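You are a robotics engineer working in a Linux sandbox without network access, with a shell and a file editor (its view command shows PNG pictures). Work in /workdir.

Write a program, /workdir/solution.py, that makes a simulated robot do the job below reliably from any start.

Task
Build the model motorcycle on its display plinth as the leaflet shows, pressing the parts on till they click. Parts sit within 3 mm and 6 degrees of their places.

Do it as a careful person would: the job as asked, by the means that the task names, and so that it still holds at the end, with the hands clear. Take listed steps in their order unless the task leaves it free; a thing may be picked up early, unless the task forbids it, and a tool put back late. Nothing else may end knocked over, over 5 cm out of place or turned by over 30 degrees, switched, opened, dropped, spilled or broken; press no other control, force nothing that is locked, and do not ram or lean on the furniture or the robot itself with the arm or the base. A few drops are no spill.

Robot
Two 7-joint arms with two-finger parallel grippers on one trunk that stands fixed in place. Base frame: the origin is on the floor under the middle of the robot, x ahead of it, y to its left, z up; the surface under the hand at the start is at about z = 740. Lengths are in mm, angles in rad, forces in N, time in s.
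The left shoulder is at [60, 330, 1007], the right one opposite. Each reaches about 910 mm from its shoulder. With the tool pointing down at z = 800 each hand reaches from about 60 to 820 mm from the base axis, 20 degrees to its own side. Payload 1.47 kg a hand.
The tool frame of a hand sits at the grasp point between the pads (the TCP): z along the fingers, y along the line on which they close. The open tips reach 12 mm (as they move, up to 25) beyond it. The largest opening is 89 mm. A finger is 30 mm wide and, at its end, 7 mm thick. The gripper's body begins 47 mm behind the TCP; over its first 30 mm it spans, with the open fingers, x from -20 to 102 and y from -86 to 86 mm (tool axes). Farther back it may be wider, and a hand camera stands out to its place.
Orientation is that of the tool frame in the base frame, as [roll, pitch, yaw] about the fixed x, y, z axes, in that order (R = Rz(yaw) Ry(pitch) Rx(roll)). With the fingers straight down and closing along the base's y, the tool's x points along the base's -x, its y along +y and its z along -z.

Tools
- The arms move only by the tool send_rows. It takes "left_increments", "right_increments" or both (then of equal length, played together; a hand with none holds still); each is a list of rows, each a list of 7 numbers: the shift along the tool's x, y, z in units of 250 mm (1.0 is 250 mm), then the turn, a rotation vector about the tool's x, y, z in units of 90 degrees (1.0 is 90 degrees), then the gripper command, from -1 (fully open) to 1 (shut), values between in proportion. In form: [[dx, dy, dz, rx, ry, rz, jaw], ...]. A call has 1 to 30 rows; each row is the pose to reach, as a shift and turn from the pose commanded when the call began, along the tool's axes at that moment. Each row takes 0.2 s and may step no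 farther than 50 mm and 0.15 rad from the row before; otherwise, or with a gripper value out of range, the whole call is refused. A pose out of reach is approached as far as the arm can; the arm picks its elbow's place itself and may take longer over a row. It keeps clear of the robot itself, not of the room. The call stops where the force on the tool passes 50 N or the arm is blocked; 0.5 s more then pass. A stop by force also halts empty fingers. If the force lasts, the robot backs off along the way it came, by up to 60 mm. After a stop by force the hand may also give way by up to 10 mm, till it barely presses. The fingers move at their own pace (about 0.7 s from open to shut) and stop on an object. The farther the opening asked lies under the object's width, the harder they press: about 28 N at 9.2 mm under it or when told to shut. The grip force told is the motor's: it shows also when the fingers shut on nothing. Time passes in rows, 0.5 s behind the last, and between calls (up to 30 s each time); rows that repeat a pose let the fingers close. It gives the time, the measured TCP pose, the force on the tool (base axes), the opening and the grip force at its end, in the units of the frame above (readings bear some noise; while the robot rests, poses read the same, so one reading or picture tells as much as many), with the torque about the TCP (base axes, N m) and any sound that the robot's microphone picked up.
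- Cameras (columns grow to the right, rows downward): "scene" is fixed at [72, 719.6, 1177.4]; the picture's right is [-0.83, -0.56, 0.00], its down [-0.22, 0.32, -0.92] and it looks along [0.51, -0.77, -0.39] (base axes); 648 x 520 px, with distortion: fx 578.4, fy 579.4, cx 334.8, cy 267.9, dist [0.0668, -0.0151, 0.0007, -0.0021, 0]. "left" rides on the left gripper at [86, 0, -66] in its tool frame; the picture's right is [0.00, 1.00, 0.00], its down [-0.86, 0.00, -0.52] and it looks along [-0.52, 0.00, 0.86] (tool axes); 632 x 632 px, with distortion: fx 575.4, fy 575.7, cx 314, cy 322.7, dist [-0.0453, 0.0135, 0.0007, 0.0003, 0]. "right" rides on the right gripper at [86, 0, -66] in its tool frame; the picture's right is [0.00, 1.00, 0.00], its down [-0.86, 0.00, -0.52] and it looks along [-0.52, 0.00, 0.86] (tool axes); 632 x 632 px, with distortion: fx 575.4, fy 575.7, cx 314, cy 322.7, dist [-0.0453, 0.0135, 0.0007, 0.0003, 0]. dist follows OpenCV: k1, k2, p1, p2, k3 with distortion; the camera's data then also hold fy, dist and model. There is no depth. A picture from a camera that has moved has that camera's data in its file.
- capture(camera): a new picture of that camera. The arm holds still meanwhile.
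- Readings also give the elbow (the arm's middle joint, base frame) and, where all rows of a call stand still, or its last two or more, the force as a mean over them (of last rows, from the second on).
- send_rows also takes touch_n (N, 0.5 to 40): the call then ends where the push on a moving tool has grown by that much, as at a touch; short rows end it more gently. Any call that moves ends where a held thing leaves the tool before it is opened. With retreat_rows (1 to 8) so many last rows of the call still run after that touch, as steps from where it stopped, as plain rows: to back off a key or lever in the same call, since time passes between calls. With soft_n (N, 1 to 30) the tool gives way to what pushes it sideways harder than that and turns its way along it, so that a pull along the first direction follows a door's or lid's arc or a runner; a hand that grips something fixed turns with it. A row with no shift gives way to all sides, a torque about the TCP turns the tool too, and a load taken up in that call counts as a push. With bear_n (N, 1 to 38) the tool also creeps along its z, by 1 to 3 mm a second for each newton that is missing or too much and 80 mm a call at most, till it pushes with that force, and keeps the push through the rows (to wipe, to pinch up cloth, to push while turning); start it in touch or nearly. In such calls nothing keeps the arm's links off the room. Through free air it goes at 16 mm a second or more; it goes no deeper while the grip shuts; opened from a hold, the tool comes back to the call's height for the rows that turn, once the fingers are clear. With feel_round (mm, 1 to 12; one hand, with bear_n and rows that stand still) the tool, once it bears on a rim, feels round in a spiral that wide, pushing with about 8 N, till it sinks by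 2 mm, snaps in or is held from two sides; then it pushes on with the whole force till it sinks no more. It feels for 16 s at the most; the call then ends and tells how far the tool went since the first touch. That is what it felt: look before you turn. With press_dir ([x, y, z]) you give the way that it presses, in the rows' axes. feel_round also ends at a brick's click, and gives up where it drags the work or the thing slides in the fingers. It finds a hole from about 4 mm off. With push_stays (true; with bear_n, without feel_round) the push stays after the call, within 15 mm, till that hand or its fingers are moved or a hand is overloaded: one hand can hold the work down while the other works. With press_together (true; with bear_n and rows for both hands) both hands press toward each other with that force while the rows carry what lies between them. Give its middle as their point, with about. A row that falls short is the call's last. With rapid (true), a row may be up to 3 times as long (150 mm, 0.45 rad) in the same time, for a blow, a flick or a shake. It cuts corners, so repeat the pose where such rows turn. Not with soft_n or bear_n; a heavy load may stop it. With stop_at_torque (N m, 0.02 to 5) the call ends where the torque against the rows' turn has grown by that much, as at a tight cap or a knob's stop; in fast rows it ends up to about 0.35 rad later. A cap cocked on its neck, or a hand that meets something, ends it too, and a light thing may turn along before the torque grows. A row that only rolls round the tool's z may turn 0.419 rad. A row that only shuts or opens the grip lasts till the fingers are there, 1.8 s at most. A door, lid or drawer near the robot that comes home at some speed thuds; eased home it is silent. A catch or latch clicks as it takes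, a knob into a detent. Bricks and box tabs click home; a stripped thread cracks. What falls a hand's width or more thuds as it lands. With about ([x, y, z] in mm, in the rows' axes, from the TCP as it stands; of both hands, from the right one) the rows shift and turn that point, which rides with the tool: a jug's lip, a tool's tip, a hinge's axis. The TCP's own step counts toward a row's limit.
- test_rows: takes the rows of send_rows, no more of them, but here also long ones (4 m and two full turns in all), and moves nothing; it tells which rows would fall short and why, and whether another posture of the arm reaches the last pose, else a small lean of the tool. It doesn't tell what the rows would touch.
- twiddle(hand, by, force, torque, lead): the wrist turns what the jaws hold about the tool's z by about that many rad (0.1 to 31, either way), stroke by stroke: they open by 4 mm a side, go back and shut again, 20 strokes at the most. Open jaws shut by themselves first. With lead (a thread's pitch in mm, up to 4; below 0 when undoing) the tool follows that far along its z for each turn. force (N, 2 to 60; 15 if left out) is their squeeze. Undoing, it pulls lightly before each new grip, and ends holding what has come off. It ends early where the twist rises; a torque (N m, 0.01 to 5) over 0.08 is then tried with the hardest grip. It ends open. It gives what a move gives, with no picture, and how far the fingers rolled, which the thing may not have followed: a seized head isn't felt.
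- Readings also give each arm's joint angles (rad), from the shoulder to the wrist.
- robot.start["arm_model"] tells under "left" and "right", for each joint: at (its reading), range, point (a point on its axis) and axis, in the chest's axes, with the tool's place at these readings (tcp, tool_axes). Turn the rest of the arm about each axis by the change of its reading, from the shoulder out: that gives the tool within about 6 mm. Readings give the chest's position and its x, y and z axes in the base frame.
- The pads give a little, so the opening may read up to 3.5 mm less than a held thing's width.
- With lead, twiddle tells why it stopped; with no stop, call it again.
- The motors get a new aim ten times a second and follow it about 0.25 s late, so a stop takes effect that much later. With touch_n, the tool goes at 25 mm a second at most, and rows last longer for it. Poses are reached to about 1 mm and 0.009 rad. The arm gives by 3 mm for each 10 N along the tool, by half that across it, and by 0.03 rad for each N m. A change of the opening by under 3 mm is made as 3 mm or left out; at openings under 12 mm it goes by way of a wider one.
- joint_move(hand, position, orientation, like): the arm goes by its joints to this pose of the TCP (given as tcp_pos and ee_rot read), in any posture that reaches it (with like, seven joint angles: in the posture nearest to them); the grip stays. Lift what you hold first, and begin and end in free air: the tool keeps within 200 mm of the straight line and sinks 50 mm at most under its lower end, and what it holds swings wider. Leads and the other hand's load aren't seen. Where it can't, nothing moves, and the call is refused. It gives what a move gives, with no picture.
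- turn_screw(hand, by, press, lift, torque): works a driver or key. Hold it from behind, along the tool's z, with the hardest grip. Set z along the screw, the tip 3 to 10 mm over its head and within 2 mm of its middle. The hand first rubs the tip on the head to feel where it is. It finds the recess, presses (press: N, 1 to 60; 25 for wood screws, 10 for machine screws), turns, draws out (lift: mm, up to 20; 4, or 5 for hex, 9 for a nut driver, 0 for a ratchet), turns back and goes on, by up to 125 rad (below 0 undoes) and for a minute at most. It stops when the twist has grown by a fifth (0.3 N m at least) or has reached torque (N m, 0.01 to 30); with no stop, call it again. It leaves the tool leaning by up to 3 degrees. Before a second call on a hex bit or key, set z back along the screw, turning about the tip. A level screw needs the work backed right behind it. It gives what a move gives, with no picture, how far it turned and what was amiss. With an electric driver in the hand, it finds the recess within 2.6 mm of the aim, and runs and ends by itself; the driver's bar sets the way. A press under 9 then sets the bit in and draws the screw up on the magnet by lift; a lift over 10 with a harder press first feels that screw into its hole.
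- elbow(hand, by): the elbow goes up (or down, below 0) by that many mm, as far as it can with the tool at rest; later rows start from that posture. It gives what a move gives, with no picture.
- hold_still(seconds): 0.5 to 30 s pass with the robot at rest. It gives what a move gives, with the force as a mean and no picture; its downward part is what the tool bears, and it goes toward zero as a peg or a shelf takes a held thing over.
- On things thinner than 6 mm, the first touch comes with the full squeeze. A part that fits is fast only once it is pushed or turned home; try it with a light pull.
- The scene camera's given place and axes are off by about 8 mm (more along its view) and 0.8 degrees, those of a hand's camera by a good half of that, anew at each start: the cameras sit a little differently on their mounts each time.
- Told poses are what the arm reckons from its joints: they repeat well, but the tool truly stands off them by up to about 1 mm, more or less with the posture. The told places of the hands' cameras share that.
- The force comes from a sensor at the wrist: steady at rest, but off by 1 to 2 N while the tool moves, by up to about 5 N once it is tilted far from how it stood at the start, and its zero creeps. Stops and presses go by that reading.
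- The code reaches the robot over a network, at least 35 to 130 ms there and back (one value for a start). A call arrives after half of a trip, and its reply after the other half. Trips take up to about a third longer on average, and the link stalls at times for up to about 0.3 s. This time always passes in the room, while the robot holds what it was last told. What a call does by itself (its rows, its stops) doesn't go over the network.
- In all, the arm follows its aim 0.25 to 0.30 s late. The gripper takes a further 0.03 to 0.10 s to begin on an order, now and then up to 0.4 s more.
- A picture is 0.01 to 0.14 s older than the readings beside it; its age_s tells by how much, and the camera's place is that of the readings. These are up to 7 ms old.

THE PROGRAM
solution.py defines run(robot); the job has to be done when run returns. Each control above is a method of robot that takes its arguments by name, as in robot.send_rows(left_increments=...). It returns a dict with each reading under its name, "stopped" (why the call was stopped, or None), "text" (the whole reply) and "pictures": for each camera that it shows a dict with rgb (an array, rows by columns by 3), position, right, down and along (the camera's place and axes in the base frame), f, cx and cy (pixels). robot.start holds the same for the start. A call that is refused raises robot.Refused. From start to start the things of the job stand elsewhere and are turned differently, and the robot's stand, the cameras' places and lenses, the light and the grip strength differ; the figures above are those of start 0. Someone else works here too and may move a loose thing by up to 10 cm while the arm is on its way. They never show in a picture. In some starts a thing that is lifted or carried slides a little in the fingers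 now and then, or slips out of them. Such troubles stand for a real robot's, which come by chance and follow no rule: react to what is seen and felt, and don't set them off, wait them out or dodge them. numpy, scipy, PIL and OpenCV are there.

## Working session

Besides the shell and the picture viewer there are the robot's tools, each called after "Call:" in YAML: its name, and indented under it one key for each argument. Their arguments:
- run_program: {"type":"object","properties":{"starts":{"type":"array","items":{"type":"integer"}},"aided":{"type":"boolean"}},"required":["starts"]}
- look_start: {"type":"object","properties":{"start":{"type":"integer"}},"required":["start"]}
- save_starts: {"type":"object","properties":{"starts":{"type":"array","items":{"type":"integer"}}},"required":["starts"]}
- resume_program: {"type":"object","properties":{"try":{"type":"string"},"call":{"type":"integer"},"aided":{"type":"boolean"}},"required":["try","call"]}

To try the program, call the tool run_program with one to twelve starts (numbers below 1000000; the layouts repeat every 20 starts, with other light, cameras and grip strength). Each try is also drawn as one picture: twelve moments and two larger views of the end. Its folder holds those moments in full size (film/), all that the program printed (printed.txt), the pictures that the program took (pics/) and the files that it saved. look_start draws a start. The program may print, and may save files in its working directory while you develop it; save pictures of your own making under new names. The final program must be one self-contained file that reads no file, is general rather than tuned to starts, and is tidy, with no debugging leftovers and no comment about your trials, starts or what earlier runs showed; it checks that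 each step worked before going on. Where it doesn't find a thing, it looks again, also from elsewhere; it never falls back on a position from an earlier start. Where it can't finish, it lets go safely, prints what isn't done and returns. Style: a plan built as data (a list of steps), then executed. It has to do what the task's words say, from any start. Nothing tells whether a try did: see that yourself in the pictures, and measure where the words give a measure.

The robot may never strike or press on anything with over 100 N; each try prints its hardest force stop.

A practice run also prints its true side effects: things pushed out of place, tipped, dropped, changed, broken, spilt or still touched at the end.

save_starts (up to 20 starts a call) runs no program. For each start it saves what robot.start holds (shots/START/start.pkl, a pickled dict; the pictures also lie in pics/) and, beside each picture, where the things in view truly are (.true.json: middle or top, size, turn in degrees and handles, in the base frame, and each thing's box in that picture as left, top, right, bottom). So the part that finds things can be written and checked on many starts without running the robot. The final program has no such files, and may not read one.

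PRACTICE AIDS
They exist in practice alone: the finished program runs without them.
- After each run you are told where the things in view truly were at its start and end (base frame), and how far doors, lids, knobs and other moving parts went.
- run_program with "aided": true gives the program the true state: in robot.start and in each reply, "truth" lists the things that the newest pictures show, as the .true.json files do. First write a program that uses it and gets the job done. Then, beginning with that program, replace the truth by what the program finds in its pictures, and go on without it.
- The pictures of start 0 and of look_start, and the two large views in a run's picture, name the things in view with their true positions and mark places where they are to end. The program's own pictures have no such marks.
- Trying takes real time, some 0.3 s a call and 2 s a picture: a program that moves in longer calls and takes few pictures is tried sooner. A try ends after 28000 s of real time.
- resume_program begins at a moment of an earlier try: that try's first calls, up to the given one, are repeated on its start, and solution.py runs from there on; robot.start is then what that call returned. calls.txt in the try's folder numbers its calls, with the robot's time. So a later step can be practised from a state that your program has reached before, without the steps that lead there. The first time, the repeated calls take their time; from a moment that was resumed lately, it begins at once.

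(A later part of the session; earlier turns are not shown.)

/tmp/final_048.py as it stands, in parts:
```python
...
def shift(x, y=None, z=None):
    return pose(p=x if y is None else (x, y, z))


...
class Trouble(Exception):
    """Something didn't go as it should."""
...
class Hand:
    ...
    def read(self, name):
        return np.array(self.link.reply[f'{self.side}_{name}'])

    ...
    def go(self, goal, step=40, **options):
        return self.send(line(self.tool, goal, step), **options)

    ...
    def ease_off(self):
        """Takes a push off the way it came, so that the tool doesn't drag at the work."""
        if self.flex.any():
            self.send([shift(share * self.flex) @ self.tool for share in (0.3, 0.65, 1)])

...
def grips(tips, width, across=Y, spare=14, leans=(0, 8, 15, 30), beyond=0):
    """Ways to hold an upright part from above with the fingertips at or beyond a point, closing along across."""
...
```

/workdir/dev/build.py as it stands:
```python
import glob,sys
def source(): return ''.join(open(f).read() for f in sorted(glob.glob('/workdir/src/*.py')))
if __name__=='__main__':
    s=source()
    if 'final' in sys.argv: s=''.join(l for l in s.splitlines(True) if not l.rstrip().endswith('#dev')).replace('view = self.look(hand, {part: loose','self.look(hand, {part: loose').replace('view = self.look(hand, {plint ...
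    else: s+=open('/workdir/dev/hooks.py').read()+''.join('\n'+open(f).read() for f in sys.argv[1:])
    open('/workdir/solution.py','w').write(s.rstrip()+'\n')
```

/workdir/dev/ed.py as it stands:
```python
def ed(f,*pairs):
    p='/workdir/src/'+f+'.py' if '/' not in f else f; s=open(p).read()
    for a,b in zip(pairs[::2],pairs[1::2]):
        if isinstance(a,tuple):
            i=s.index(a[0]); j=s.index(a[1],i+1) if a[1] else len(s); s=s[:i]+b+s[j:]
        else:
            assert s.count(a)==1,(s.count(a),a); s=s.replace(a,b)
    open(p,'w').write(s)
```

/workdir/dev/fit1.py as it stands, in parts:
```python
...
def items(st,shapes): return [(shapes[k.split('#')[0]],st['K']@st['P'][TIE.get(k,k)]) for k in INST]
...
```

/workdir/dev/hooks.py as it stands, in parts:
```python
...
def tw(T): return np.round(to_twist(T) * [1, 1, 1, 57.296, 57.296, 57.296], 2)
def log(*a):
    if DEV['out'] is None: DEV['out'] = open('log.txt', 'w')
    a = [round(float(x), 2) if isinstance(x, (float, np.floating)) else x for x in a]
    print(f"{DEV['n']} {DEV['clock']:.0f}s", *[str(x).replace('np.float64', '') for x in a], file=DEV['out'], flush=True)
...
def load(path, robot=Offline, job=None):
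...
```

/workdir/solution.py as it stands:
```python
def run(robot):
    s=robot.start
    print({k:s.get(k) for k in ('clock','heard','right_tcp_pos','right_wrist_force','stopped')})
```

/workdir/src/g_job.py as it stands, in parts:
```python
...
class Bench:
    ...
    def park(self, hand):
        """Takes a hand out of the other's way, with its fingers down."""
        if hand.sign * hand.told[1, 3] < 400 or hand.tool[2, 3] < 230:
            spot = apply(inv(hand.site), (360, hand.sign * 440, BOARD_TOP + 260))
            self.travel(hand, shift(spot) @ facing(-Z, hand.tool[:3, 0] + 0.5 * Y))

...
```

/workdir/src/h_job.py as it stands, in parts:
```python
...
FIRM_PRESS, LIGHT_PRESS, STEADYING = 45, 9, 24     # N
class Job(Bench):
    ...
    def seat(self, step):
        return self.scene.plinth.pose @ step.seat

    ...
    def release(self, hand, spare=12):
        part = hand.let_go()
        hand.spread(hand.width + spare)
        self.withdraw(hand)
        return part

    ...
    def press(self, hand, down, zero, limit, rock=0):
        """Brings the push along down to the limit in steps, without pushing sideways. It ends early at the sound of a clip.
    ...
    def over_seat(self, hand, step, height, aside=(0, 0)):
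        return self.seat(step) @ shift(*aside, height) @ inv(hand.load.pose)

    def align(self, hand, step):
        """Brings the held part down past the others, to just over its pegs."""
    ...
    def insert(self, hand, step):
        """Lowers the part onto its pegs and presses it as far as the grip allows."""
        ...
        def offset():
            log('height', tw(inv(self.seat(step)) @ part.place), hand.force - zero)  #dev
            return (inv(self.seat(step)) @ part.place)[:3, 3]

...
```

View /tmp/a.png

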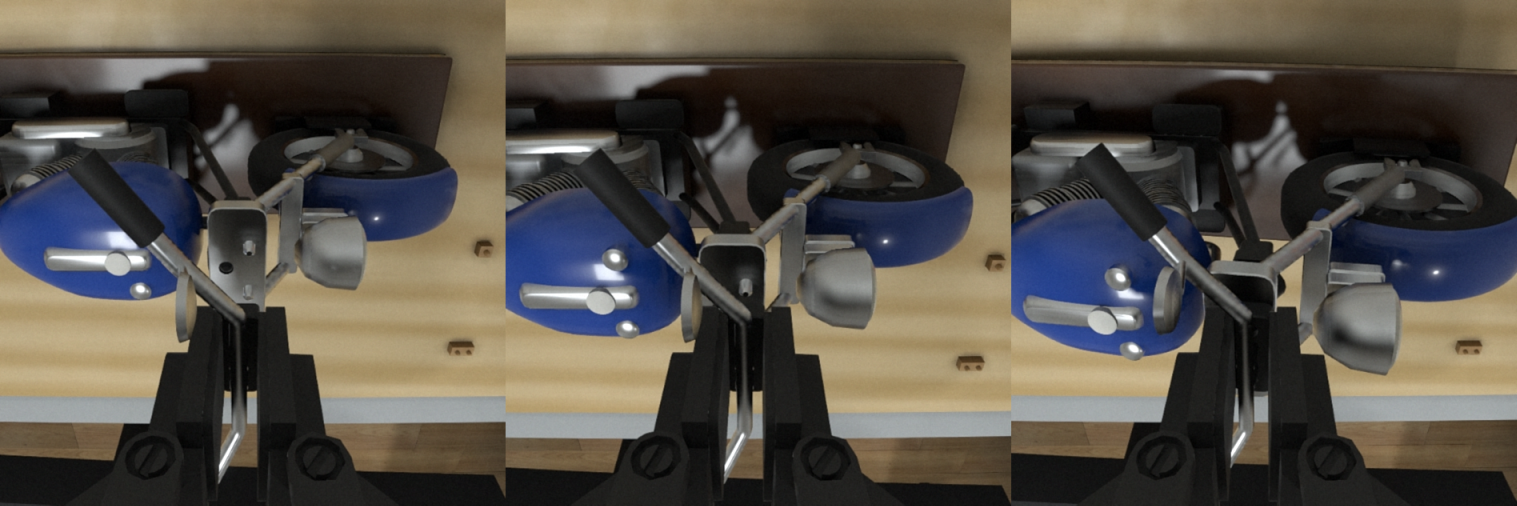

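Call:
resume_program:
  try: "049_start215"
  call: 485

```text
start 215: the program ran to its end; ended at 591 s after 0 calls; force stops 0; side effects: bike bars is still touched; picture: runs/050_start215/film.png
truly, at the start (base frame, mm): wide wheel middle [648.0, 306.0, 799.0], turned -86.0 degrees; narrow wheel middle [689.0, -333.0, 799.0], turned -86.0 degrees; finned cylinder middle [511.0, -209.0, 765.0], turned -86.0 degrees; finned cylinder middle [449.0, -213.0, 765.0], turned -86.0 degrees; pillion pad middle [441.0, 252.0, 752.0], turned -86.0 degrees; leather pannier middle [371.0, 343.0, 764.0], turned -86.0 degrees; leather pannier middle [378.0, 248.0, 764.0], turned -86.0 degrees; main frame middle [479.0, 86.0, 796.0], turned -86.0 degrees; engine block middle [496.0, -120.0, 771.0], turned -86.0 degrees; twin exhaust middle [397.0, 60.0, 778.0], turned -86.0 degrees; frame backbone middle [546.0, -360.0, 785.0], turned -86.0 degrees; rear fender middle [532.0, 302.0, 776.0], turned -86.0 degrees; painted tank middle [409.0, -115.0, 760.0], turned -86.0 degrees; rider saddle middle [434.0, 351.0, 752.0], turned -86.0 degrees; front fork middle [618.0, -368.0, 807.0], turned -86.0 degrees; round headlamp middle [442.0, -299.0, 771.0], turned -86.0 degrees
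truly, at the end (base frame, mm): wide wheel middle [600.0, 118.0, 815.0], turned -86.0 degrees; narrow wheel middle [617.0, -154.0, 817.0], turned -87.0 degrees; finned cylinder middle [608.0, -6.0, 844.0], turned -70.0 degrees; finned cylinder middle [611.0, -51.0, 844.0], turned -89.0 degrees; pillion pad middle [441.0, 252.0, 752.0], turned -86.0 degrees; leather pannier middle [372.0, 343.0, 764.0], turned -86.0 degrees; leather pannier middle [378.0, 248.0, 764.0], turned -86.0 degrees; main frame middle [604.0, 11.0, 833.0], turned -86.0 degrees; engine block middle [609.0, -10.0, 813.0], turned -86.0 degrees; twin exhaust middle [576.0, 22.0, 819.0], turned -87.0 degrees; frame backbone middle [609.0, -29.0, 887.0], turned -86.0 degrees; rear fender middle [600.0, 116.0, 853.0], turned -86.0 degrees; painted tank middle [610.0, -40.0, 899.0], turned -86.0 degrees; rider saddle middle [604.0, 48.0, 872.0], turned -87.0 degrees; front fork middle [616.0, -143.0, 867.0], turned -87.0 degrees; round headlamp middle [616.0, -130.0, 905.0], turned -87.0 degrees
{'clock': 591.3, 'heard': 'snap', 'right_tcp_pos': [613.6, -100.7, 944.8], 'right_wrist_force': [0.5, 0.6, -8.2], 'stopped': None}
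```

```bash
cd /workdir/dev; cp /tmp/final_048.py ../solution.py; diff -rq ../src /tmp/src_048; cat > /tmp/e1.py <<'EOF'
from ed import ed
ed('h_job', ("        if (np.abs(offset()[:2]).max() > 3.2 or", "        self.release(hand, step.grips[0].opening"),
'''        silent = len(self.link.sounds) == heard
        if silent and (np.abs(offset()[:2]).max() > 3.2 or offset()[2] > (3.8 if part.misses > 1 else 3)):
            if self.lift_off(hand, down, zero):
                hand.go(self.over_seat(hand, step, 28, step.aside), 8)
                part.misses += 1
                raise Trouble(f'the {step.name} missed its pegs')
        else:
            if silent and step.press and not step.press.steadied:
                self.press(hand, down, zero, float(hand.read('finger_force')))
            hand.ease_off()
        log('   eased', hand.force - zero, hand.flex)  #dev
''',
"    def check_plinth(self):", '''    def lift_off(self, hand, down, zero):
        """Lifts a part that seems to have missed its pegs, bit by bit; returns whether it came free.

        If its clip takes after all, or the model hangs on it, it is set down again."""
        heard = len(self.link.sounds)
        hand.ease_off()
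        for rise in (0, 6, 6, 12):
            hand.go(shift(-rise * down) @ hand.tool, 4)
            log('   lift', rise, hand.force - zero, self.link.sounds[heard:])  #dev
            if 'snap' in self.link.sounds[heard:] or rise and (hand.force - zero) @ down > LIGHT_PULL:
                self.press(hand, down, zero, RESTING)
                return False
        return True

    def check_plinth(self):''',
"FIRM_PRESS, LIGHT_PRESS, STEADYING = 45, 9, 24     # N\n", "FIRM_PRESS, LIGHT_PRESS, STEADYING = 45, 9, 24     # N\nLIGHT_PULL, RESTING = 4.5, 2                       # N\n")
EOF
PYTHONPATH=. python /tmp/e1.py; python build.py; sed -n '/    def insert/,/    def check_plinth/p' ../src/h_job.py | grep -v '#dev'; ls ../runs/047_start164 | grep handlebar; cat ../runs/04[57]_start*/log.txt | grep -a "eased" | grep -av "\] \[.*\] \[" | sed 's/.*eased \[//; s/\].*//' | awk '{print $3}' | sort -n | awk '{a[NR]=$1} END{print "eased z:",NR,a[1],a[2],a[3],a[int(NR*.05)],a[int(NR/2)],a[NR]}'
```

```text
    def insert(self, hand, step):
        """Lowers the part onto its pegs and presses it as far as the grip allows."""
        part, down = hand.load, -self.seat(step)[:3, 2]
        zero, heard = hand.force, len(self.link.sounds)

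        def offset():
            return (inv(self.seat(step)) @ part.place)[:3, 3]

        hand.send(line(hand.tool, self.over_seat(hand, step, 0), 4) + [shift(3 * down) @ self.over_seat(hand, step, 0)], touch_n=4)
        if offset()[2] > 1.5 or not step.press:
            self.press(hand, down, zero, LIGHT_PRESS)
        for limit in (LIGHT_PRESS + 3, LIGHT_PRESS + 6):
            if 2.8 < offset()[2] < min(step.depth - 1, 12):
                self.press(hand, down, zero, limit)
        if part.misses and offset()[2] > 3:
            hand.ease_off()
            hand.send([hand.tool] * 3, bear_n=10, feel_round=2.5, press_dir=(down @ hand.tool[:3, :3]).tolist())
        silent = len(self.link.sounds) == heard
        if silent and (np.abs(offset()[:2]).max() > 3.2 or offset()[2] > (3.8 if part.misses > 1 else 3)):
            if self.lift_off(hand, down, zero):
                hand.go(self.over_seat(hand, step, 28, step.aside), 8)
                part.misses += 1
                raise Trouble(f'the {step.name} missed its pegs')
        else:
            if silent and step.press and not step.press.steadied:
                self.press(hand, down, zero, float(hand.read('finger_force')))
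            hand.ease_off()
        self.release(hand, step.grips[0].opening - step.grips[0].width)
        part.pose, part.base, part.pokes = step.seat, self.scene.plinth, 0
        part.fast = bool(step.press) and 'snap' in self.link.sounds[heard:]

    def lift_off(self, hand, down, zero):
        """Lifts a part that seems to have missed its pegs, bit by bit; returns whether it came free.

        If its clip takes after all, or the model hangs on it, it is set down again."""
        heard = len(self.link.sounds)
        hand.ease_off()
        for rise in (0, 6, 6, 12):
            hand.go(shift(-rise * down) @ hand.tool, 4)
            if 'snap' in self.link.sounds[heard:] or rise and (hand.force - zero) @ down > LIGHT_PULL:
                self.press(hand, down, zero, RESTING)
                return False
        return True

    def check_plinth(self):
s080_v_handlebar_laid.pkl
s081_v_handlebar.pkl
s082_v_handlebar.pkl
s083_v_handlebar.pkl
s084_v_handlebar_after.pkl
s085_handlebar.pkl
eased z: 397 -6.5 -1.3 -1.09 -0.1 0.8 4.9
```

```bash
cd /workdir/dev; cat > /tmp/e1.py <<'EOF'
from ed import ed
ed('h_job', "if self.lift_off(hand, down, zero):", "if self.lift_off(hand, down, zero, 26 - offset()[2]):",
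"def lift_off(self, hand, down, zero):", "def lift_off(self, hand, down, zero, rise):",
"""        for rise in (0, 6, 6, 12):
            hand.go(shift(-rise * down) @ hand.tool, 4)
            log('   lift', rise,""", """        for share in (0, 0.25, 0.25, 0.5):
            hand.go(shift(-share * rise * down) @ hand.tool, 4)
            log('   lift', share * rise,""",
"or rise and (hand.force", "or share and (hand.force")
EOF
PYTHONPATH=. python /tmp/e1.py
cat > x5.py <<'EOF'
def run(robot):
    job,_=load('/workdir/runs/047_start164/s083_v_handlebar.pkl',robot)
    step=next(s for s in PLAN if s.name=='handlebar'); part=job.parts['handlebar']; hand=part.hand; down=-Z
    log('TEST 1: a true miss'); true=part.pose
    part.pose=true@shift(0,4.5,0)
    hand.go(job.over_seat(hand,step,8),6)
    try: job.insert(hand,step)
    except Trouble as t: log('TROUBLE',t)
    part.pose=true; job.align(hand,step)
    log('TEST 2: clipped, but taken for a miss'); zero=hand.force
    hand.go(job.over_seat(hand,step,-3),3,touch_n=4)
    job.press(hand,down,zero,26); log(job.link.sounds)
    log('came free',job.lift_off(hand,down,zero,24),hand.force-zero,tw(inv(job.seat(step))@part.place),job.link.sounds)
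    if hand.load:
        job.release(hand,10); job.park(hand)
    log('END',job.link.sounds)
EOF
python build.py x5.py; python -c "
import pickle;print(pickle.load(open('/workdir/runs/047_start164/s083_v_handlebar.pkl','rb'))['n'])"; grep -a -A40 "##### handlebar" ../runs/047_start164/log.txt | grep -a -B1 -A1 snap | cut -c1-90
```

```text
419
442 526s    push 45 [ 1.92  0.63 26.  ] 1.5 [-1.04 -0.3 ] [-3.2   3.21 18.3 ]
443 528s    call send_rows {} {'heard': 'snap'}
443 528s    push 45 [ 3.17  0.   29.39] 2.1 [ 0.68 -0.17] [-2.07  3.85 21.  ]
```

```bash
cd /workdir/runs; for d in 047_start*; do echo $d $(grep -a -A70 "##### handlebar" $d/log.txt | grep -a -m1 -A1 snap | tail -1 | cut -c1-60) $(ls $d | grep "v_handlebar.pkl" | tail -1); done
```

```text
047_start160 563 695s push 45 [ 0.55 1.25 19.4 ] 2.4 [ 1.39 -0.17] [- s091_v_handlebar.pkl
047_start161 530 693s push 45 [ 1.14 -0.82 16.7 ] 2.2 [ 0.99 -0.17] [ s093_v_handlebar.pkl
047_start162 645 879s push 45 [ 4.58 -1.51 39.5 ] 2.9 [ 1.21 -0.01] [- s100_v_handlebar.pkl
047_start163 422 522s push 45 [ 0.77 -1.15 29.5 ] 3.0 [1.49 0.16] [ 0. s083_v_handlebar.pkl
047_start164 443 528s push 45 [ 3.17 0. 29.39] 2.1 [ 0.68 -0.17] [- s083_v_handlebar.pkl
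047_start165 440 560s push 45 [ 4.07 0. 29.6 ] 2.4 [ 1.4 -0.02] [- s083_v_handlebar.pkl
047_start166 511 604s push 45 [ 1.45 -0.6 19.1 ] 1.9 [0.3 0. ] [-1.22 s089_v_handlebar.pkl
047_start167 476 606s push 45 [ 2.23 -1.15 28. ] 2.3 [1.02 0.23] [-1. s089_v_handlebar.pkl
047_start168 562 683s push 45 [ 1.6 -0.62 23.8 ] 2.1 [ 1.49 -0.14] [- s089_v_handlebar.pkl
047_start172 504 636s push 45 [ 1.58 -1.17 20. ] 2.1 [1.23 0.29] [-0. s089_v_handlebar.pkl
047_start174 500 594s push 45 [ 1.24 1.38 19.5 ] 2.0 [ 1.57 -0.42] [- s089_v_handlebar.pkl
047_start179 453 547s push 45 [ 4.89 -1.68 34.49] 2.2 [ 0.7 -0.04] [- s090_v_handlebar.pkl
```

```bash
cd /workdir/dev; sed -i 's#047_start164/s083#047_start161/s093#; s#job.press(hand,down,zero,26)#job.press(hand,down,zero,22)#' x5.py; python build.py x5.py; python -c "
import pickle;print(pickle.load(open('/workdir/runs/047_start161/s093_v_handlebar.pkl','rb'))['n'])"
```

```text
506
```

Call:
resume_program:
  try: "047_start161"
  call: 506

```text
start 161: the program ran to its end; ended at 695 s after 31 calls; force stops 0; side effects: none; picture: runs/051_start161/film.png
truly, at the start (base frame, mm): wide wheel middle [598.0, 208.0, 799.0], turned -86.0 degrees; narrow wheel middle [643.0, -430.0, 799.0], turned -86.0 degrees; finned cylinder middle [464.0, -307.0, 765.0], turned -86.0 degrees; finned cylinder middle [402.0, -311.0, 765.0], turned -86.0 degrees; pillion pad middle [392.0, 154.0, 752.0], turned -86.0 degrees; leather pannier middle [322.0, 244.0, 764.0], turned -86.0 degrees; leather pannier middle [329.0, 150.0, 764.0], turned -86.0 degrees; main frame middle [430.0, -12.0, 796.0], turned -86.0 degrees; engine block middle [449.0, -218.0, 771.0], turned -86.0 degrees; twin exhaust middle [348.0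, -38.0, 778.0], turned -86.0 degrees; frame backbone middle [499.0, -458.0, 785.0], turned -86.0 degrees; rear fender middle [483.0, 205.0, 776.0], turned -86.0 degrees; painted tank middle [362.0, -213.0, 760.0], turned -86.0 degrees; rider saddle middle [385.0, 253.0, 752.0], turned -86.0 degrees; front fork middle [572.0, -465.0, 807.0], turned -86.0 degrees; round headlamp middle [395.0, -397.0, 771.0], turned -86.0 degrees
truly, at the end (base frame, mm): wide wheel middle [553.0, 19.0, 815.0], turned -86.0 degrees; narrow wheel middle [571.0, -252.0, 815.0], turned -86.0 degrees; finned cylinder middle [562.0, -104.0, 843.0], turned -86.0 degrees; finned cylinder middle [565.0, -148.0, 843.0], turned -86.0 degrees; pillion pad middle [392.0, 154.0, 752.0], turned -86.0 degrees; leather pannier middle [323.0, 244.0, 764.0], turned -86.0 degrees; leather pannier middle [329.0, 149.0, 764.0], turned -86.0 degrees; main frame middle [558.0, -86.0, 832.0], turned -86.0 degrees; engine block middle [563.0, -108.0, 812.0], turned -86.0 degrees; twin exhaust middle [530.0, -76.0, 818.0], turned -86.0 degrees; frame backbone middle [563.0, -127.0, 886.0], turned -86.0 degrees; rear fender middle [554.0, 18.0, 853.0], turned -86.0 degrees; painted tank middle [564.0, -138.0, 898.0], turned -86.0 degrees; rider saddle middle [558.0, -50.0, 871.0], turned -87.0 degrees; front fork middle [571.0, -241.0, 865.0], turned -86.0 degrees; round headlamp middle [570.0, -228.0, 903.0], turned -87.0 degrees
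```

```bash
cd /workdir/dev; grep -av "height\|inhand\| at " ../runs/051_start161/log.txt | sed "s/'snap', //g" | cut -c1-130; python build.py
```

```text
506 0s TEST 1: a true miss
508 664s    push 9 [-0.11 -0.09  0.6 ] 0.0 [0. 0.] [0. 0. 0.]
509 665s    push 9 [ 0.27 -0.44  6.2 ] 0.1 [ 0.19 -0.11] [0.05 0.77 4.3 ]
510 666s    push 9 [ 0.4  -1.45  9.5 ] 0.2 [ 0.19 -0.11] [-0.06  1.16  5.74]
510 666s    push 12 [ 0.4  -1.45  9.5 ] 0.0 [0. 0.] [-0.06  1.16  5.74]
511 667s    push 12 [-0.13 -0.52 10.7 ] 0.0 [ 0.09 -0.11] [-0.09  1.61  7.12]
511 667s    push 15 [-0.13 -0.52 10.7 ] 0.0 [0. 0.] [-0.09  1.61  7.12]
512 668s    push 15 [-0.14 -0.63 15.3 ] 0.0 [-0.01 -0.1 ] [-0.16  2.08  9.48]
514 670s    lift 0.0 [ 0.18 -0.31  0.1 ] []
515 671s    lift 5.25 [-0.11 -0.09  0.1 ] []
516 672s    lift 5.25 [-0.21 -0.18 -0.4 ] []
517 674s    lift 10.5 [-0.4   0.03 -0.6 ] []
518 674s TROUBLE the handlebar missed its pegs
521 676s slid? 8.2 0.99 0.71 [ 0.02 -0.01 -0.2  -0.04 -0.09  0.06]
523 678s slid? 7.73 1.02 0.69 [-0.    0.01 -0.07  0.03 -0.07 -0.03]
524 680s TEST 2: clipped, but taken for a miss
525 682s    push 22 [-0.  -0.   0.2] 0.0 [0. 0.] [0. 0. 0.]
526 683s    push 22 [ 0.36 -0.54  6.8 ] 0.2 [-0.09  0.11] [-0.25  0.97  4.2 ]
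527 684s    push 22 [ 0.2  -1.44 14.4 ] 0.2 [0.01 0.1 ] [-0.39  1.94  8.6 ]
528 685s    push 22 [ 0.29 -2.86 20.4 ] 0.4 [0.01 0.1 ] [-0.58  3.05 12.58]
528 685s ['snap']
530 687s    lift 0 [0.11 0.19 0.7 ] []
531 688s    lift 6.0 [ 0.09 -0.11 -0.4 ] []
532 689s    lift 6.0 [-0.31 -0.18 -0.1 ] []
533 690s    lift 12.0 [ 0.28 -0.32  0.1 ] []
533 690s came free True [ 0.28 -0.32  0.1 ] [-0.49 -0.14 29.6   0.09 -0.32 -0.01] ['snap']
537 695s END ['snap']
```

```bash
cd /workdir/dev; grep -a "height\|inhand\| at " ../runs/051_start161/log.txt | uniq | cut -c1-130; echo; grep -a -A32 "##### handlebar" ../runs/047_start161/log.txt | grep -a "height\|inhand\| at \|after" | uniq | cut -c1-130; for d in ../runs/04[57]_start*; do echo ${d:8} $(grep -a -A60 "##### handlebar" $d/log.txt | grep -a -m1 " after " | cut -d' ' -f4- | cut -c1-50) $(grep -ac "handlebar missed" $d/log.txt); done
```

```text
507 663s height [-0.84  0.04  9.14 -0.01 -0.05  0.  ] [0. 0. 0.]
508 664s height [-0.43  0.12  5.14 -0.01 -0.05  0.  ] [-0.11 -0.09  0.6 ]
510 666s height [-0.47  0.24  4.97  0.39  0.35  0.  ] [ 0.4  -1.45  9.5 ]
511 667s height [-0.41  0.2   4.98  0.51  0.41  0.  ] [-0.13 -0.52 10.7 ]
512 668s height [-0.42  0.2   5.    0.68  0.4   0.01] [-0.14 -0.63 15.3 ]
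521 676s inhand [ 0.02 -0.01 -0.11 -0.03 -0.07  0.03] 0.71 plinth [0.18 1.1  0.13] 0.67
521 676s at [-0.74  0.73 35.63 -0.21 -0.49  0.11]
523 678s inhand [ 0.01  0.   -0.06  0.01 -0.03 -0.  ] 0.7 plinth [0.11 1.24 0.14] 0.7
523 678s at [ 0.52 -0.17 16.6  -0.19  0.21 -0.01]

501 656s inhand [ 0.2   0.38 -0.14 -0.01  0.35 -0.6 ] 0.66 plinth [0.28 0.67 0.01] 0.0
504 659s inhand [ 0.07  0.07 -0.31 -0.02 -0.18 -0.07] 0.71 plinth [0.26 0.83 0.07] 0.68
504 659s at [-1.01 -2.84 34.77 -0.01 -0.18 -0.  ]
506 662s inhand [ 0.05  0.05 -0.18 -0.   -0.12 -0.06] 0.71 plinth [0.2  0.9  0.11] 0.66
506 662s at [ 0.94  0.14 16.35 -0.13 -0.1   0.01]
507 664s height [-0.75  0.08  7.75  0.22  0.01  0.  ] [0. 0. 0.]
508 666s height [-0.37 -0.31  5.05  0.27  0.01  0.  ] [ 1.2  -0.09  0.5 ]
510 668s height [ 0.74 -0.27  0.75 -0.01  0.53  0.  ] [ 1.48 -0.33  8.3 ]
514 671s after [ 0.95  1.09  1.7   0.92 -2.38 -0.11] 0.64 plinth [0.16 1.09 0.11]
045_start132 [ 1.01 0.12 1.61 0.78 -3.52 -1.02] 0.65 plinth 1
045_start133 [ 0.88 1.25 2.3 1.7 -2.64 -0.31] 0.71 plinth 0
045_start134 [ 0.88 0.72 1.9 1.24 -2.74 0.14] 0.71 plinth 0
045_start135 [ 0.95 0.74 1.21 1.14 -2.61 -0.21] 0.57 plinth 0
045_start136 [ 0.79 0.97 2.23 1.06 -2.42 -0.28] 0.64 plinth 0
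045_start137 [ 1.01 1.07 1.96 1.38 -2.43 -0.27] 0.73 plinth 0
045_start138 0
045_start139 [ 1.17 0.91 2.09 1.1 -3.53 -1.16] 0.75 plinth 0
045_start140 [ 1.2 0.52 1.85 1.87 -3.85 -0.2 ] 0.75 plinth 0
045_start142 [ 0.99 1.14 2.22 0.94 -2.53 -0.49] 0.7 plinth [ 0
045_start146 [ 1.1 0.63 2.33 1.41 -3.59 -0.76] 0.72 plinth 0
045_start151 [ 1.05 1.07 3.26 1.38 -3.61 -1.3 ] 0.74 plinth 0
047_start160 [ 1.35 0.91 3.1 1.09 -4.05 -0.68] 0.75 plinth 0
047_start161 [ 0.95 1.09 1.7 0.92 -2.38 -0.11] 0.64 plinth 0
047_start162 [ 0.92 0.49 1.58 0.34 -3.14 -0.82] 0.62 plinth 0
047_start163 [ 0.89 1.24 2.62 1.15 -2.56 -0.63] 0.7 plinth [ 0
047_start164 [ 1.11 1.18 2.49 1.71 -3.22 -0.71] 0.71 plinth 0
047_start165 [ 0.83 1.2 1.88 1.18 -2.51 -0.13] 0.65 plinth 0
047_start166 [ 0.98 -0.11 2.62 0.18 -3.61 -0.93] 0.66 plinth 0
047_start167 [ 0.72 1.19 2.2 2.07 -2.69 -0.38] 0.73 plinth 0
047_start168 [ 0.94 1.25 1.51 1.03 -2.49 -0.51] 0.71 plinth 0
047_start172 [ 1.13 0.31 1.77 0.02 -3.17 -0.55] 0.7 plinth [ 0
047_start174 [ 1.02 0.12 1.2 -0.28 -2.63 -0.37] 0.69 plinth 0
047_start179 [ 0.84 1.07 2.11 1.71 -2.51 -0.28] 0.67 plinth 0
```

```bash
cd /workdir/dev; cat > t3.py <<'EOF'
import glob,re,numpy as np,collections
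np.set_printoptions(precision=2,suppress=True,linewidth=200)
D=collections.defaultdict(list)
for f in sorted(glob.glob('../runs/04[1257]_start*/log.txt')):
    for blk in open(f,errors='ignore').read().split('##### ')[1:]:
        name=blk.split('\n')[0].rsplit(' ',1)[0]
        H=[np.array(m.split(),float) for m in re.findall(r' height \[([^\]]*)\]',blk)]
        if len(H)>2: D[name].append((H[1][:3],H[-1][:3],'missed its' in blk,f[8:20]))
for k,v in D.items():
    ok=[e for e in v if not e[2]]; a=np.array([e[0] for e in ok]); b=np.array([e[1] for e in ok]); top=a[:,2]>3.8
    print(f'{k:15}',len(v),'miss',len(v)-len(ok),'touch',a.mean(0),'final',b.mean(0),b.std(0),'ontop',top.sum(),(b-a)[top].mean(0)[:2] if top.any() else '')
for e in D['handlebar']:
    if e[2]: print(e)
EOF
python t3.py
```

```text
wide wheel      48 miss 0 touch [-0.07  0.1   0.72] final [-0.04  0.13 -0.07] [0.41 0.38 0.29] ontop 3 [-0.59 -0.66]
frame           48 miss 0 touch [-0.02  0.15  3.59] final [-0.05  0.06  1.34] [0.35 0.35 0.27] ontop 11 [-0.07 -0.51]
engine          48 miss 0 touch [0.11 0.37 3.07] final [0.12 0.5  1.87] [0.3  0.32 0.27] ontop 8 [ 0.07 -0.15]
rear cylinder   54 miss 6 touch [0.09 0.06 5.76] final [ 0.44 -0.19  0.27] [0.64 0.41 0.84] ontop 27 [ 0.59 -0.49]
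front cylinder  48 miss 0 touch [0.13 0.12 1.77] final [ 0.2   0.02 -0.11] [0.3 0.4 0.3] ontop 9 [ 0.38 -0.82]
exhaust         49 miss 1 touch [0.08 0.08 2.34] final [0.07 0.12 1.57] [0.35 0.31 0.53] ontop 7 [-0.12 -0.05]
backbone        47 miss 0 touch [ 0.09 -0.01  1.47] final [ 0.13 -0.    0.6 ] [0.28 0.34 0.58] ontop 2 [0.21 0.35]
fender          47 miss 0 touch [-0.07  0.21  1.7 ] final [-0.12  0.18  1.02] [0.29 0.29 0.47] ontop 2 [-0.43 -0.57]
saddle          47 miss 0 touch [0.28 0.01 1.67] final [0.27 0.01 1.24] [0.29 0.34 0.25] ontop 4 [-0.15 -0.32]
tank            47 miss 0 touch [-0.4   0.08  1.66] final [-0.4   0.06  1.26] [0.26 0.27 0.22] ontop 4 [-0.12 -0.37]
narrow wheel    48 miss 1 touch [0.17 0.08 0.99] final [ 0.2   0.07 -0.08] [0.57 0.42 0.29] ontop 4 [ 0.26 -0.89]
fork            47 miss 0 touch [0.12 0.27 1.41] final [0.15 0.28 0.69] [0.39 0.4  0.48] ontop 6 [ 0.24 -0.14]
lamp            48 miss 1 touch [-0.13  0.12  1.63] final [-0.08  0.16  1.16] [0.28 0.3  0.24] ontop 3 [ 0.19 -0.28]
handlebar       51 miss 4 touch [0.29 0.17 1.79] final [0.37 0.13 1.02] [0.3  0.29 0.34] ontop 5 [ 0.56 -0.14]
right pannier   47 miss 0 touch [0.04 0.05 1.45] final [-0.09 -0.05 -0.6 ] [0.33 0.38 0.28] ontop 15 [-0.39 -0.48]
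left pannier    47 miss 0 touch [0.06 0.25 0.59] final [ 0.    0.22 -0.49] [0.3  0.34 0.37] ontop 7 [-0.35 -0.62]
pillion pad     47 miss 0 touch [0.33 0.09 1.24] final [0.31 0.06 0.43] [0.37 0.31 0.4 ] ontop 7 [ 0.31 -0.48]
(array([0.15, 0.57, 5.8 ]), array([0.16, 0.71, 5.5 ]), True, '041_start103')
(array([-0.59, -0.37,  4.41]), array([-0.5 , -0.39,  4.31]), True, '041_start105')
(array([-0.35, -0.22,  5.63]), array([-0.35, -0.05,  5.53]), True, '042_start127')
(array([-0.24,  0.61,  5.06]), array([-0.5 , -0.55,  4.95]), True, '045_start132')
```

```bash
cd /workdir; ls; ls src dev; wc -l src/*; cat dev/x5.py
```

```text
dev
dump.py
dump.txt
dump2.txt
pics
runs
shots
solution.py
src
src_old
start0
dev:
__pycache__
ba0.py
bars.py
build.py
clips.py
cyl.py
cyl2.py
cyl3.py
dbg.py
e.py
e1.py
ed.py
ends.py
ev.sh
exp.py
fing.txt
fit.py
fit1.py
fitf.py
g.py
he0.npy
hooks.py
hts.py
lib.py
meas.py
mock.py
mock2.py
mock3.py
models.txt
models0.txt
pfit.py
rb.py
st.py
st1.pkl
t.py
t1.py
t2.py
t3.py
trace.py
v.py
vis.py
watch.py
x1.py
x2.py
x3.py
x4.py
x5.py

src:
a_geom.py
b_models.py
c_view.py
d_hand.py
e_scene.py
f_plan.py
g_job.py
h_job.py
   294 src/a_geom.py
   112 src/b_models.py
    94 src/c_view.py
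   223 src/d_hand.py
   240 src/e_scene.py
    94 src/f_plan.py
   232 src/g_job.py
   534 src/h_job.py
  1823 total
def run(robot):
    job,_=load('/workdir/runs/047_start161/s093_v_handlebar.pkl',robot)
    step=next(s for s in PLAN if s.name=='handlebar'); part=job.parts['handlebar']; hand=part.hand; down=-Z
    log('TEST 1: a true miss'); true=part.pose
    part.pose=true@shift(0,4.5,0)
    hand.go(job.over_seat(hand,step,8),6)
    try: job.insert(hand,step)
    except Trouble as t: log('TROUBLE',t)
    part.pose=true; job.align(hand,step)
    log('TEST 2: clipped, but taken for a miss'); zero=hand.force
    hand.go(job.over_seat(hand,step,-3),3,touch_n=4)
    job.press(hand,down,zero,22); log(job.link.sounds)
    log('came free',job.lift_off(hand,down,zero,24),hand.force-zero,tw(inv(job.seat(step))@part.place),job.link.sounds)
    if hand.load:
        job.release(hand,10); job.park(hand)
    log('END',job.link.sounds)
```

```bash
cd /workdir; cat src/f_plan.py
```

```text
# ---------------------------------------------------------------- the plan

Grip = namedtuple('Grip', 'tool width opening cost')
Press = namedtuple('Press', 'point yaw steadied rock slant', defaults=[False, 0, 0])
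Step = namedtuple('Step', 'name solids laid seat depth grips press twins aside', defaults=[None, (np.eye(4),), (0, 0)])
Step.__doc__ = """One part: its model, where the kit lays it on the board, its seat on the plinth, how deep its pegs go in,
how to hold it, where to press it if it has a clip, the turns that leave it the same, and how far aside it comes down."""


def grips(tips, width, across=Y, spare=14, leans=(0, 8, 15, 30), beyond=0):
    """Ways to hold an upright part from above with the fingertips at or beyond a point, closing along across."""
    x = np.cross(across, -Z)
    T = shift(tips) @ facing(np.cross(x, across), x)
    rise = 0.26 if tips[2] < 10 else 0      # mm for each degree of lean, to keep the fingers' corners off the ground
    return [Grip(shift(0, 0, rise * lean) @ T @ turn(Y, tilt) @ turn(Z, flip) @ shift(0, 0, beyond - tip(width)),
                 width, width + spare, 6 * lean + flip / 9)
            for lean in leans if rise * lean < 5 for tilt in sorted({lean, -lean}) for flip in (0, 180)]


SQUARE = [np.eye(4)] + [turn(Y, a) @ turn(Z, 90) for a in range(0, 180, 30)]
ASKEW = [turn(axis, a) for axis in (X, Z) for a in range(15, 180, 15)]


def pinches(shape, closings, spare):
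    """All ways to take a shape between the pads that don't let it twist out of them; they close along the y of one of the closings."""
    cell, found = 1.5, []
    axis = np.arange(-np.ceil(shape.radius / cell) - 14, np.ceil(shape.radius / cell) + 15) * cell
    centre, pad = (len(axis) // 2,) * 2, np.ones((36, 23))
    ramps = [np.float32(slope * ramp) for slope in (0.25, -0.25) for ramp in (axis[None], axis[:, None])]

    def between_pads(near, far):
        return cv2.erode(near, pad, anchor=(11, 34)), cv2.dilate(far, pad, anchor=(11, 34))

    for closing in closings:
        depths = shape.depths(shift(shape.middle) @ closing, axis)
        for angle in range(0, 360, 15):
            spin = cv2.getRotationMatrix2D(centre, -angle, 1)
            near, far = (cv2.warpAffine(depth, spin, depth.shape, flags=cv2.INTER_NEAREST, borderMode=cv2.BORDER_REPLICATE)
                         for depth in depths)
            low, high = between_pads(near, far)
            rocked = [0.97 * np.diff(between_pads(near + ramp, far + ramp), axis=0)[0] - (high - low) for ramp in ramps]
            firm = cv2.dilate(far - near, np.r_[np.ones((10, 13)), np.zeros((3, 13))].astype(np.uint8), anchor=(6, 12))
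            steady, broad = np.min(rocked, 0) > -0.4, np.mean(rocked, 0)
            for i, j in 3 * np.argwhere((steady & (firm > high - low - 1) & (firm > 2.5) & (firm < 70))[::3, ::3]):
                width, tips = float(firm[i, j]), np.array([axis[j], (low[i, j] + high[i, j]) / 2, axis[i]])
                tool = shift(shape.middle) @ closing @ turn(Y, angle) @ shift(tips - tip(width) * Z)
                found.append(Grip(tool, width, width + spare, np.linalg.norm(tips - 10 * Z) + 100 / width + 20 / (1 + broad[i, j])))
    return sorted(found, key=lambda grip: grip.cost)


def clear_of(shape, grip):
    """Whether the open gripper gets round a shape for this hold."""
    return all(gap(gripper(grip.tool @ shift(0, 0, -back), grip.opening), [(shape, np.eye(4))], 4) > 1.5 for back in (0, 20))


def side_by_side(first, second):
    """Whether two hands can have these holds at once, and each come and go."""
    if first.tool[:3, 2] @ second.tool[:3, 2] > 0.2:
        return False
    return all(gap(gripper(stays.tool, stays.width), gripper(goes.tool @ shift(0, 0, -back), width), 4) > 2.5
               for stays, goes in ((first, second), (second, first))
               for back, width in ((0, goes.width), (0, goes.opening), (20, goes.opening)))


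HALF_TURN = (np.eye(4), turn(Z, 180))
SPIN = tuple(turn(Z, a) for a in range(0, 360, 15))
ROLL = tuple(about((0, 0, 53.2), turn(Y, a)) @ T for T in HALF_TURN for a in range(0, 360, 15))

ROUND_GRIPS = grips((0, 0, 16), 27.6, leans=(0, 8, 15)) + grips((0, 0, 21), 27.6, leans=(30, 45, 58, 66, 75), beyond=3)
LAMP_GRIPS = grips((6, 0, 18), 28) + grips((5, 0, 27.85), 28, leans=(45, 58, 66, 75), beyond=7)

PLAN = [
    Step('wide wheel', WIDE_WHEEL, (-320, 60), shift(-136, 0, 16), 20, grips((0, 0, 78), 29), twins=ROLL),
    Step('frame', FRAME, (-111.8, -120), shift(-29.8, 0, 36), 13, grips((-38, 0, 42), 47.6), Press((21.8, 0, 4), 0)),
    Step('engine', ENGINE, (95.8, -120), shift(-7.2, 0, 40), 10, grips((12, 1, 8), 46), Press((17, 0, 42), 90)),
    Step('rear cylinder', CYLINDER, (185, -110), shift(-4.65, 0, 78.5) @ turn(Y, -22.5), 13, ROUND_GRIPS, twins=SPIN),
    Step('front cylinder', CYLINDER, (185, -172), shift(24.35, 0, 78.5) @ turn(Y, 22.5), 13, ROUND_GRIPS, twins=SPIN),
    Step('exhaust', EXHAUST, (-91.1, -213.4), shift(-42.1, -36.4, 40), 6,
         grips((8.1, -2, 29), 5.8, (0.96, -0.248, -0.133)), Press((-16, -8, 25.7), 90), aside=(0, -7)),
    Step('backbone', BACKBONE, (338.15, -85), shift(10.85, 0, 100), 6, grips((14, 0, 25), 14, spare=10), Press((12, 0, 38), 0)),
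    Step('fender', FENDER, (-324.65, -55), shift(-134.65, 0, 77), 6, grips((8, 0, 38.5), 36), Press((8, 0, 54), 90)),
    Step('saddle', SADDLE, (-378.7, -150), shift(-66, 0, 118.7), 6, grips((-8, 0, 1.5), 50), Press((9, 0, 12.3), 0, slant=0.1)),
    Step('tank', TANK, (84, -205), shift(22.5, 0, 138), 6, grips((8, 0, 1.5), 55), Press((2, 0, 27), 0)),
    Step('narrow wheel', NARROW_WHEEL, (320, 60), shift(136, 0, 16), 20, grips((0, 0, 78), 23.2), twins=ROLL, aside=(17, 0)),
    Step('fork', FORK, (350.2, -13), shift(125.2, 0, 58), 10, grips((-40, 0, 95), 46), Press((-55, 0, 113), 90, True, 0.05)),
    Step('lamp', LAMP, (269.5, -185), shift(112.5, 0, 132), 6, LAMP_GRIPS, Press((-3, 0, 41.5), 90, True, 0.05)),
    Step('handlebar', HANDLEBAR, (384.7, -180), shift(82.6, 0, 163), 6,
         grips((0.3, 0, 9.5), 10.4, X, spare=10), Press((0, 0, 23.8), 180, True, 0.11)),
    Step('right pannier', PANNIER, (-375, -213), shift(-140, -40, 80), 6, grips((0, -5, 12), 56.8, -X), twins=HALF_TURN, aside=(0, -4)),
    Step('left pannier', PANNIER, (-280, -213), shift(-140, 40, 80), 6, grips((0, 5, 12), 56.8, X), twins=HALF_TURN, aside=(0, 4)),
    Step('pillion pad', PAD, (-280, -150), shift(-127, 0, 131), 6, grips((0, 0, 1.5), 32), twins=HALF_TURN),
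]
```

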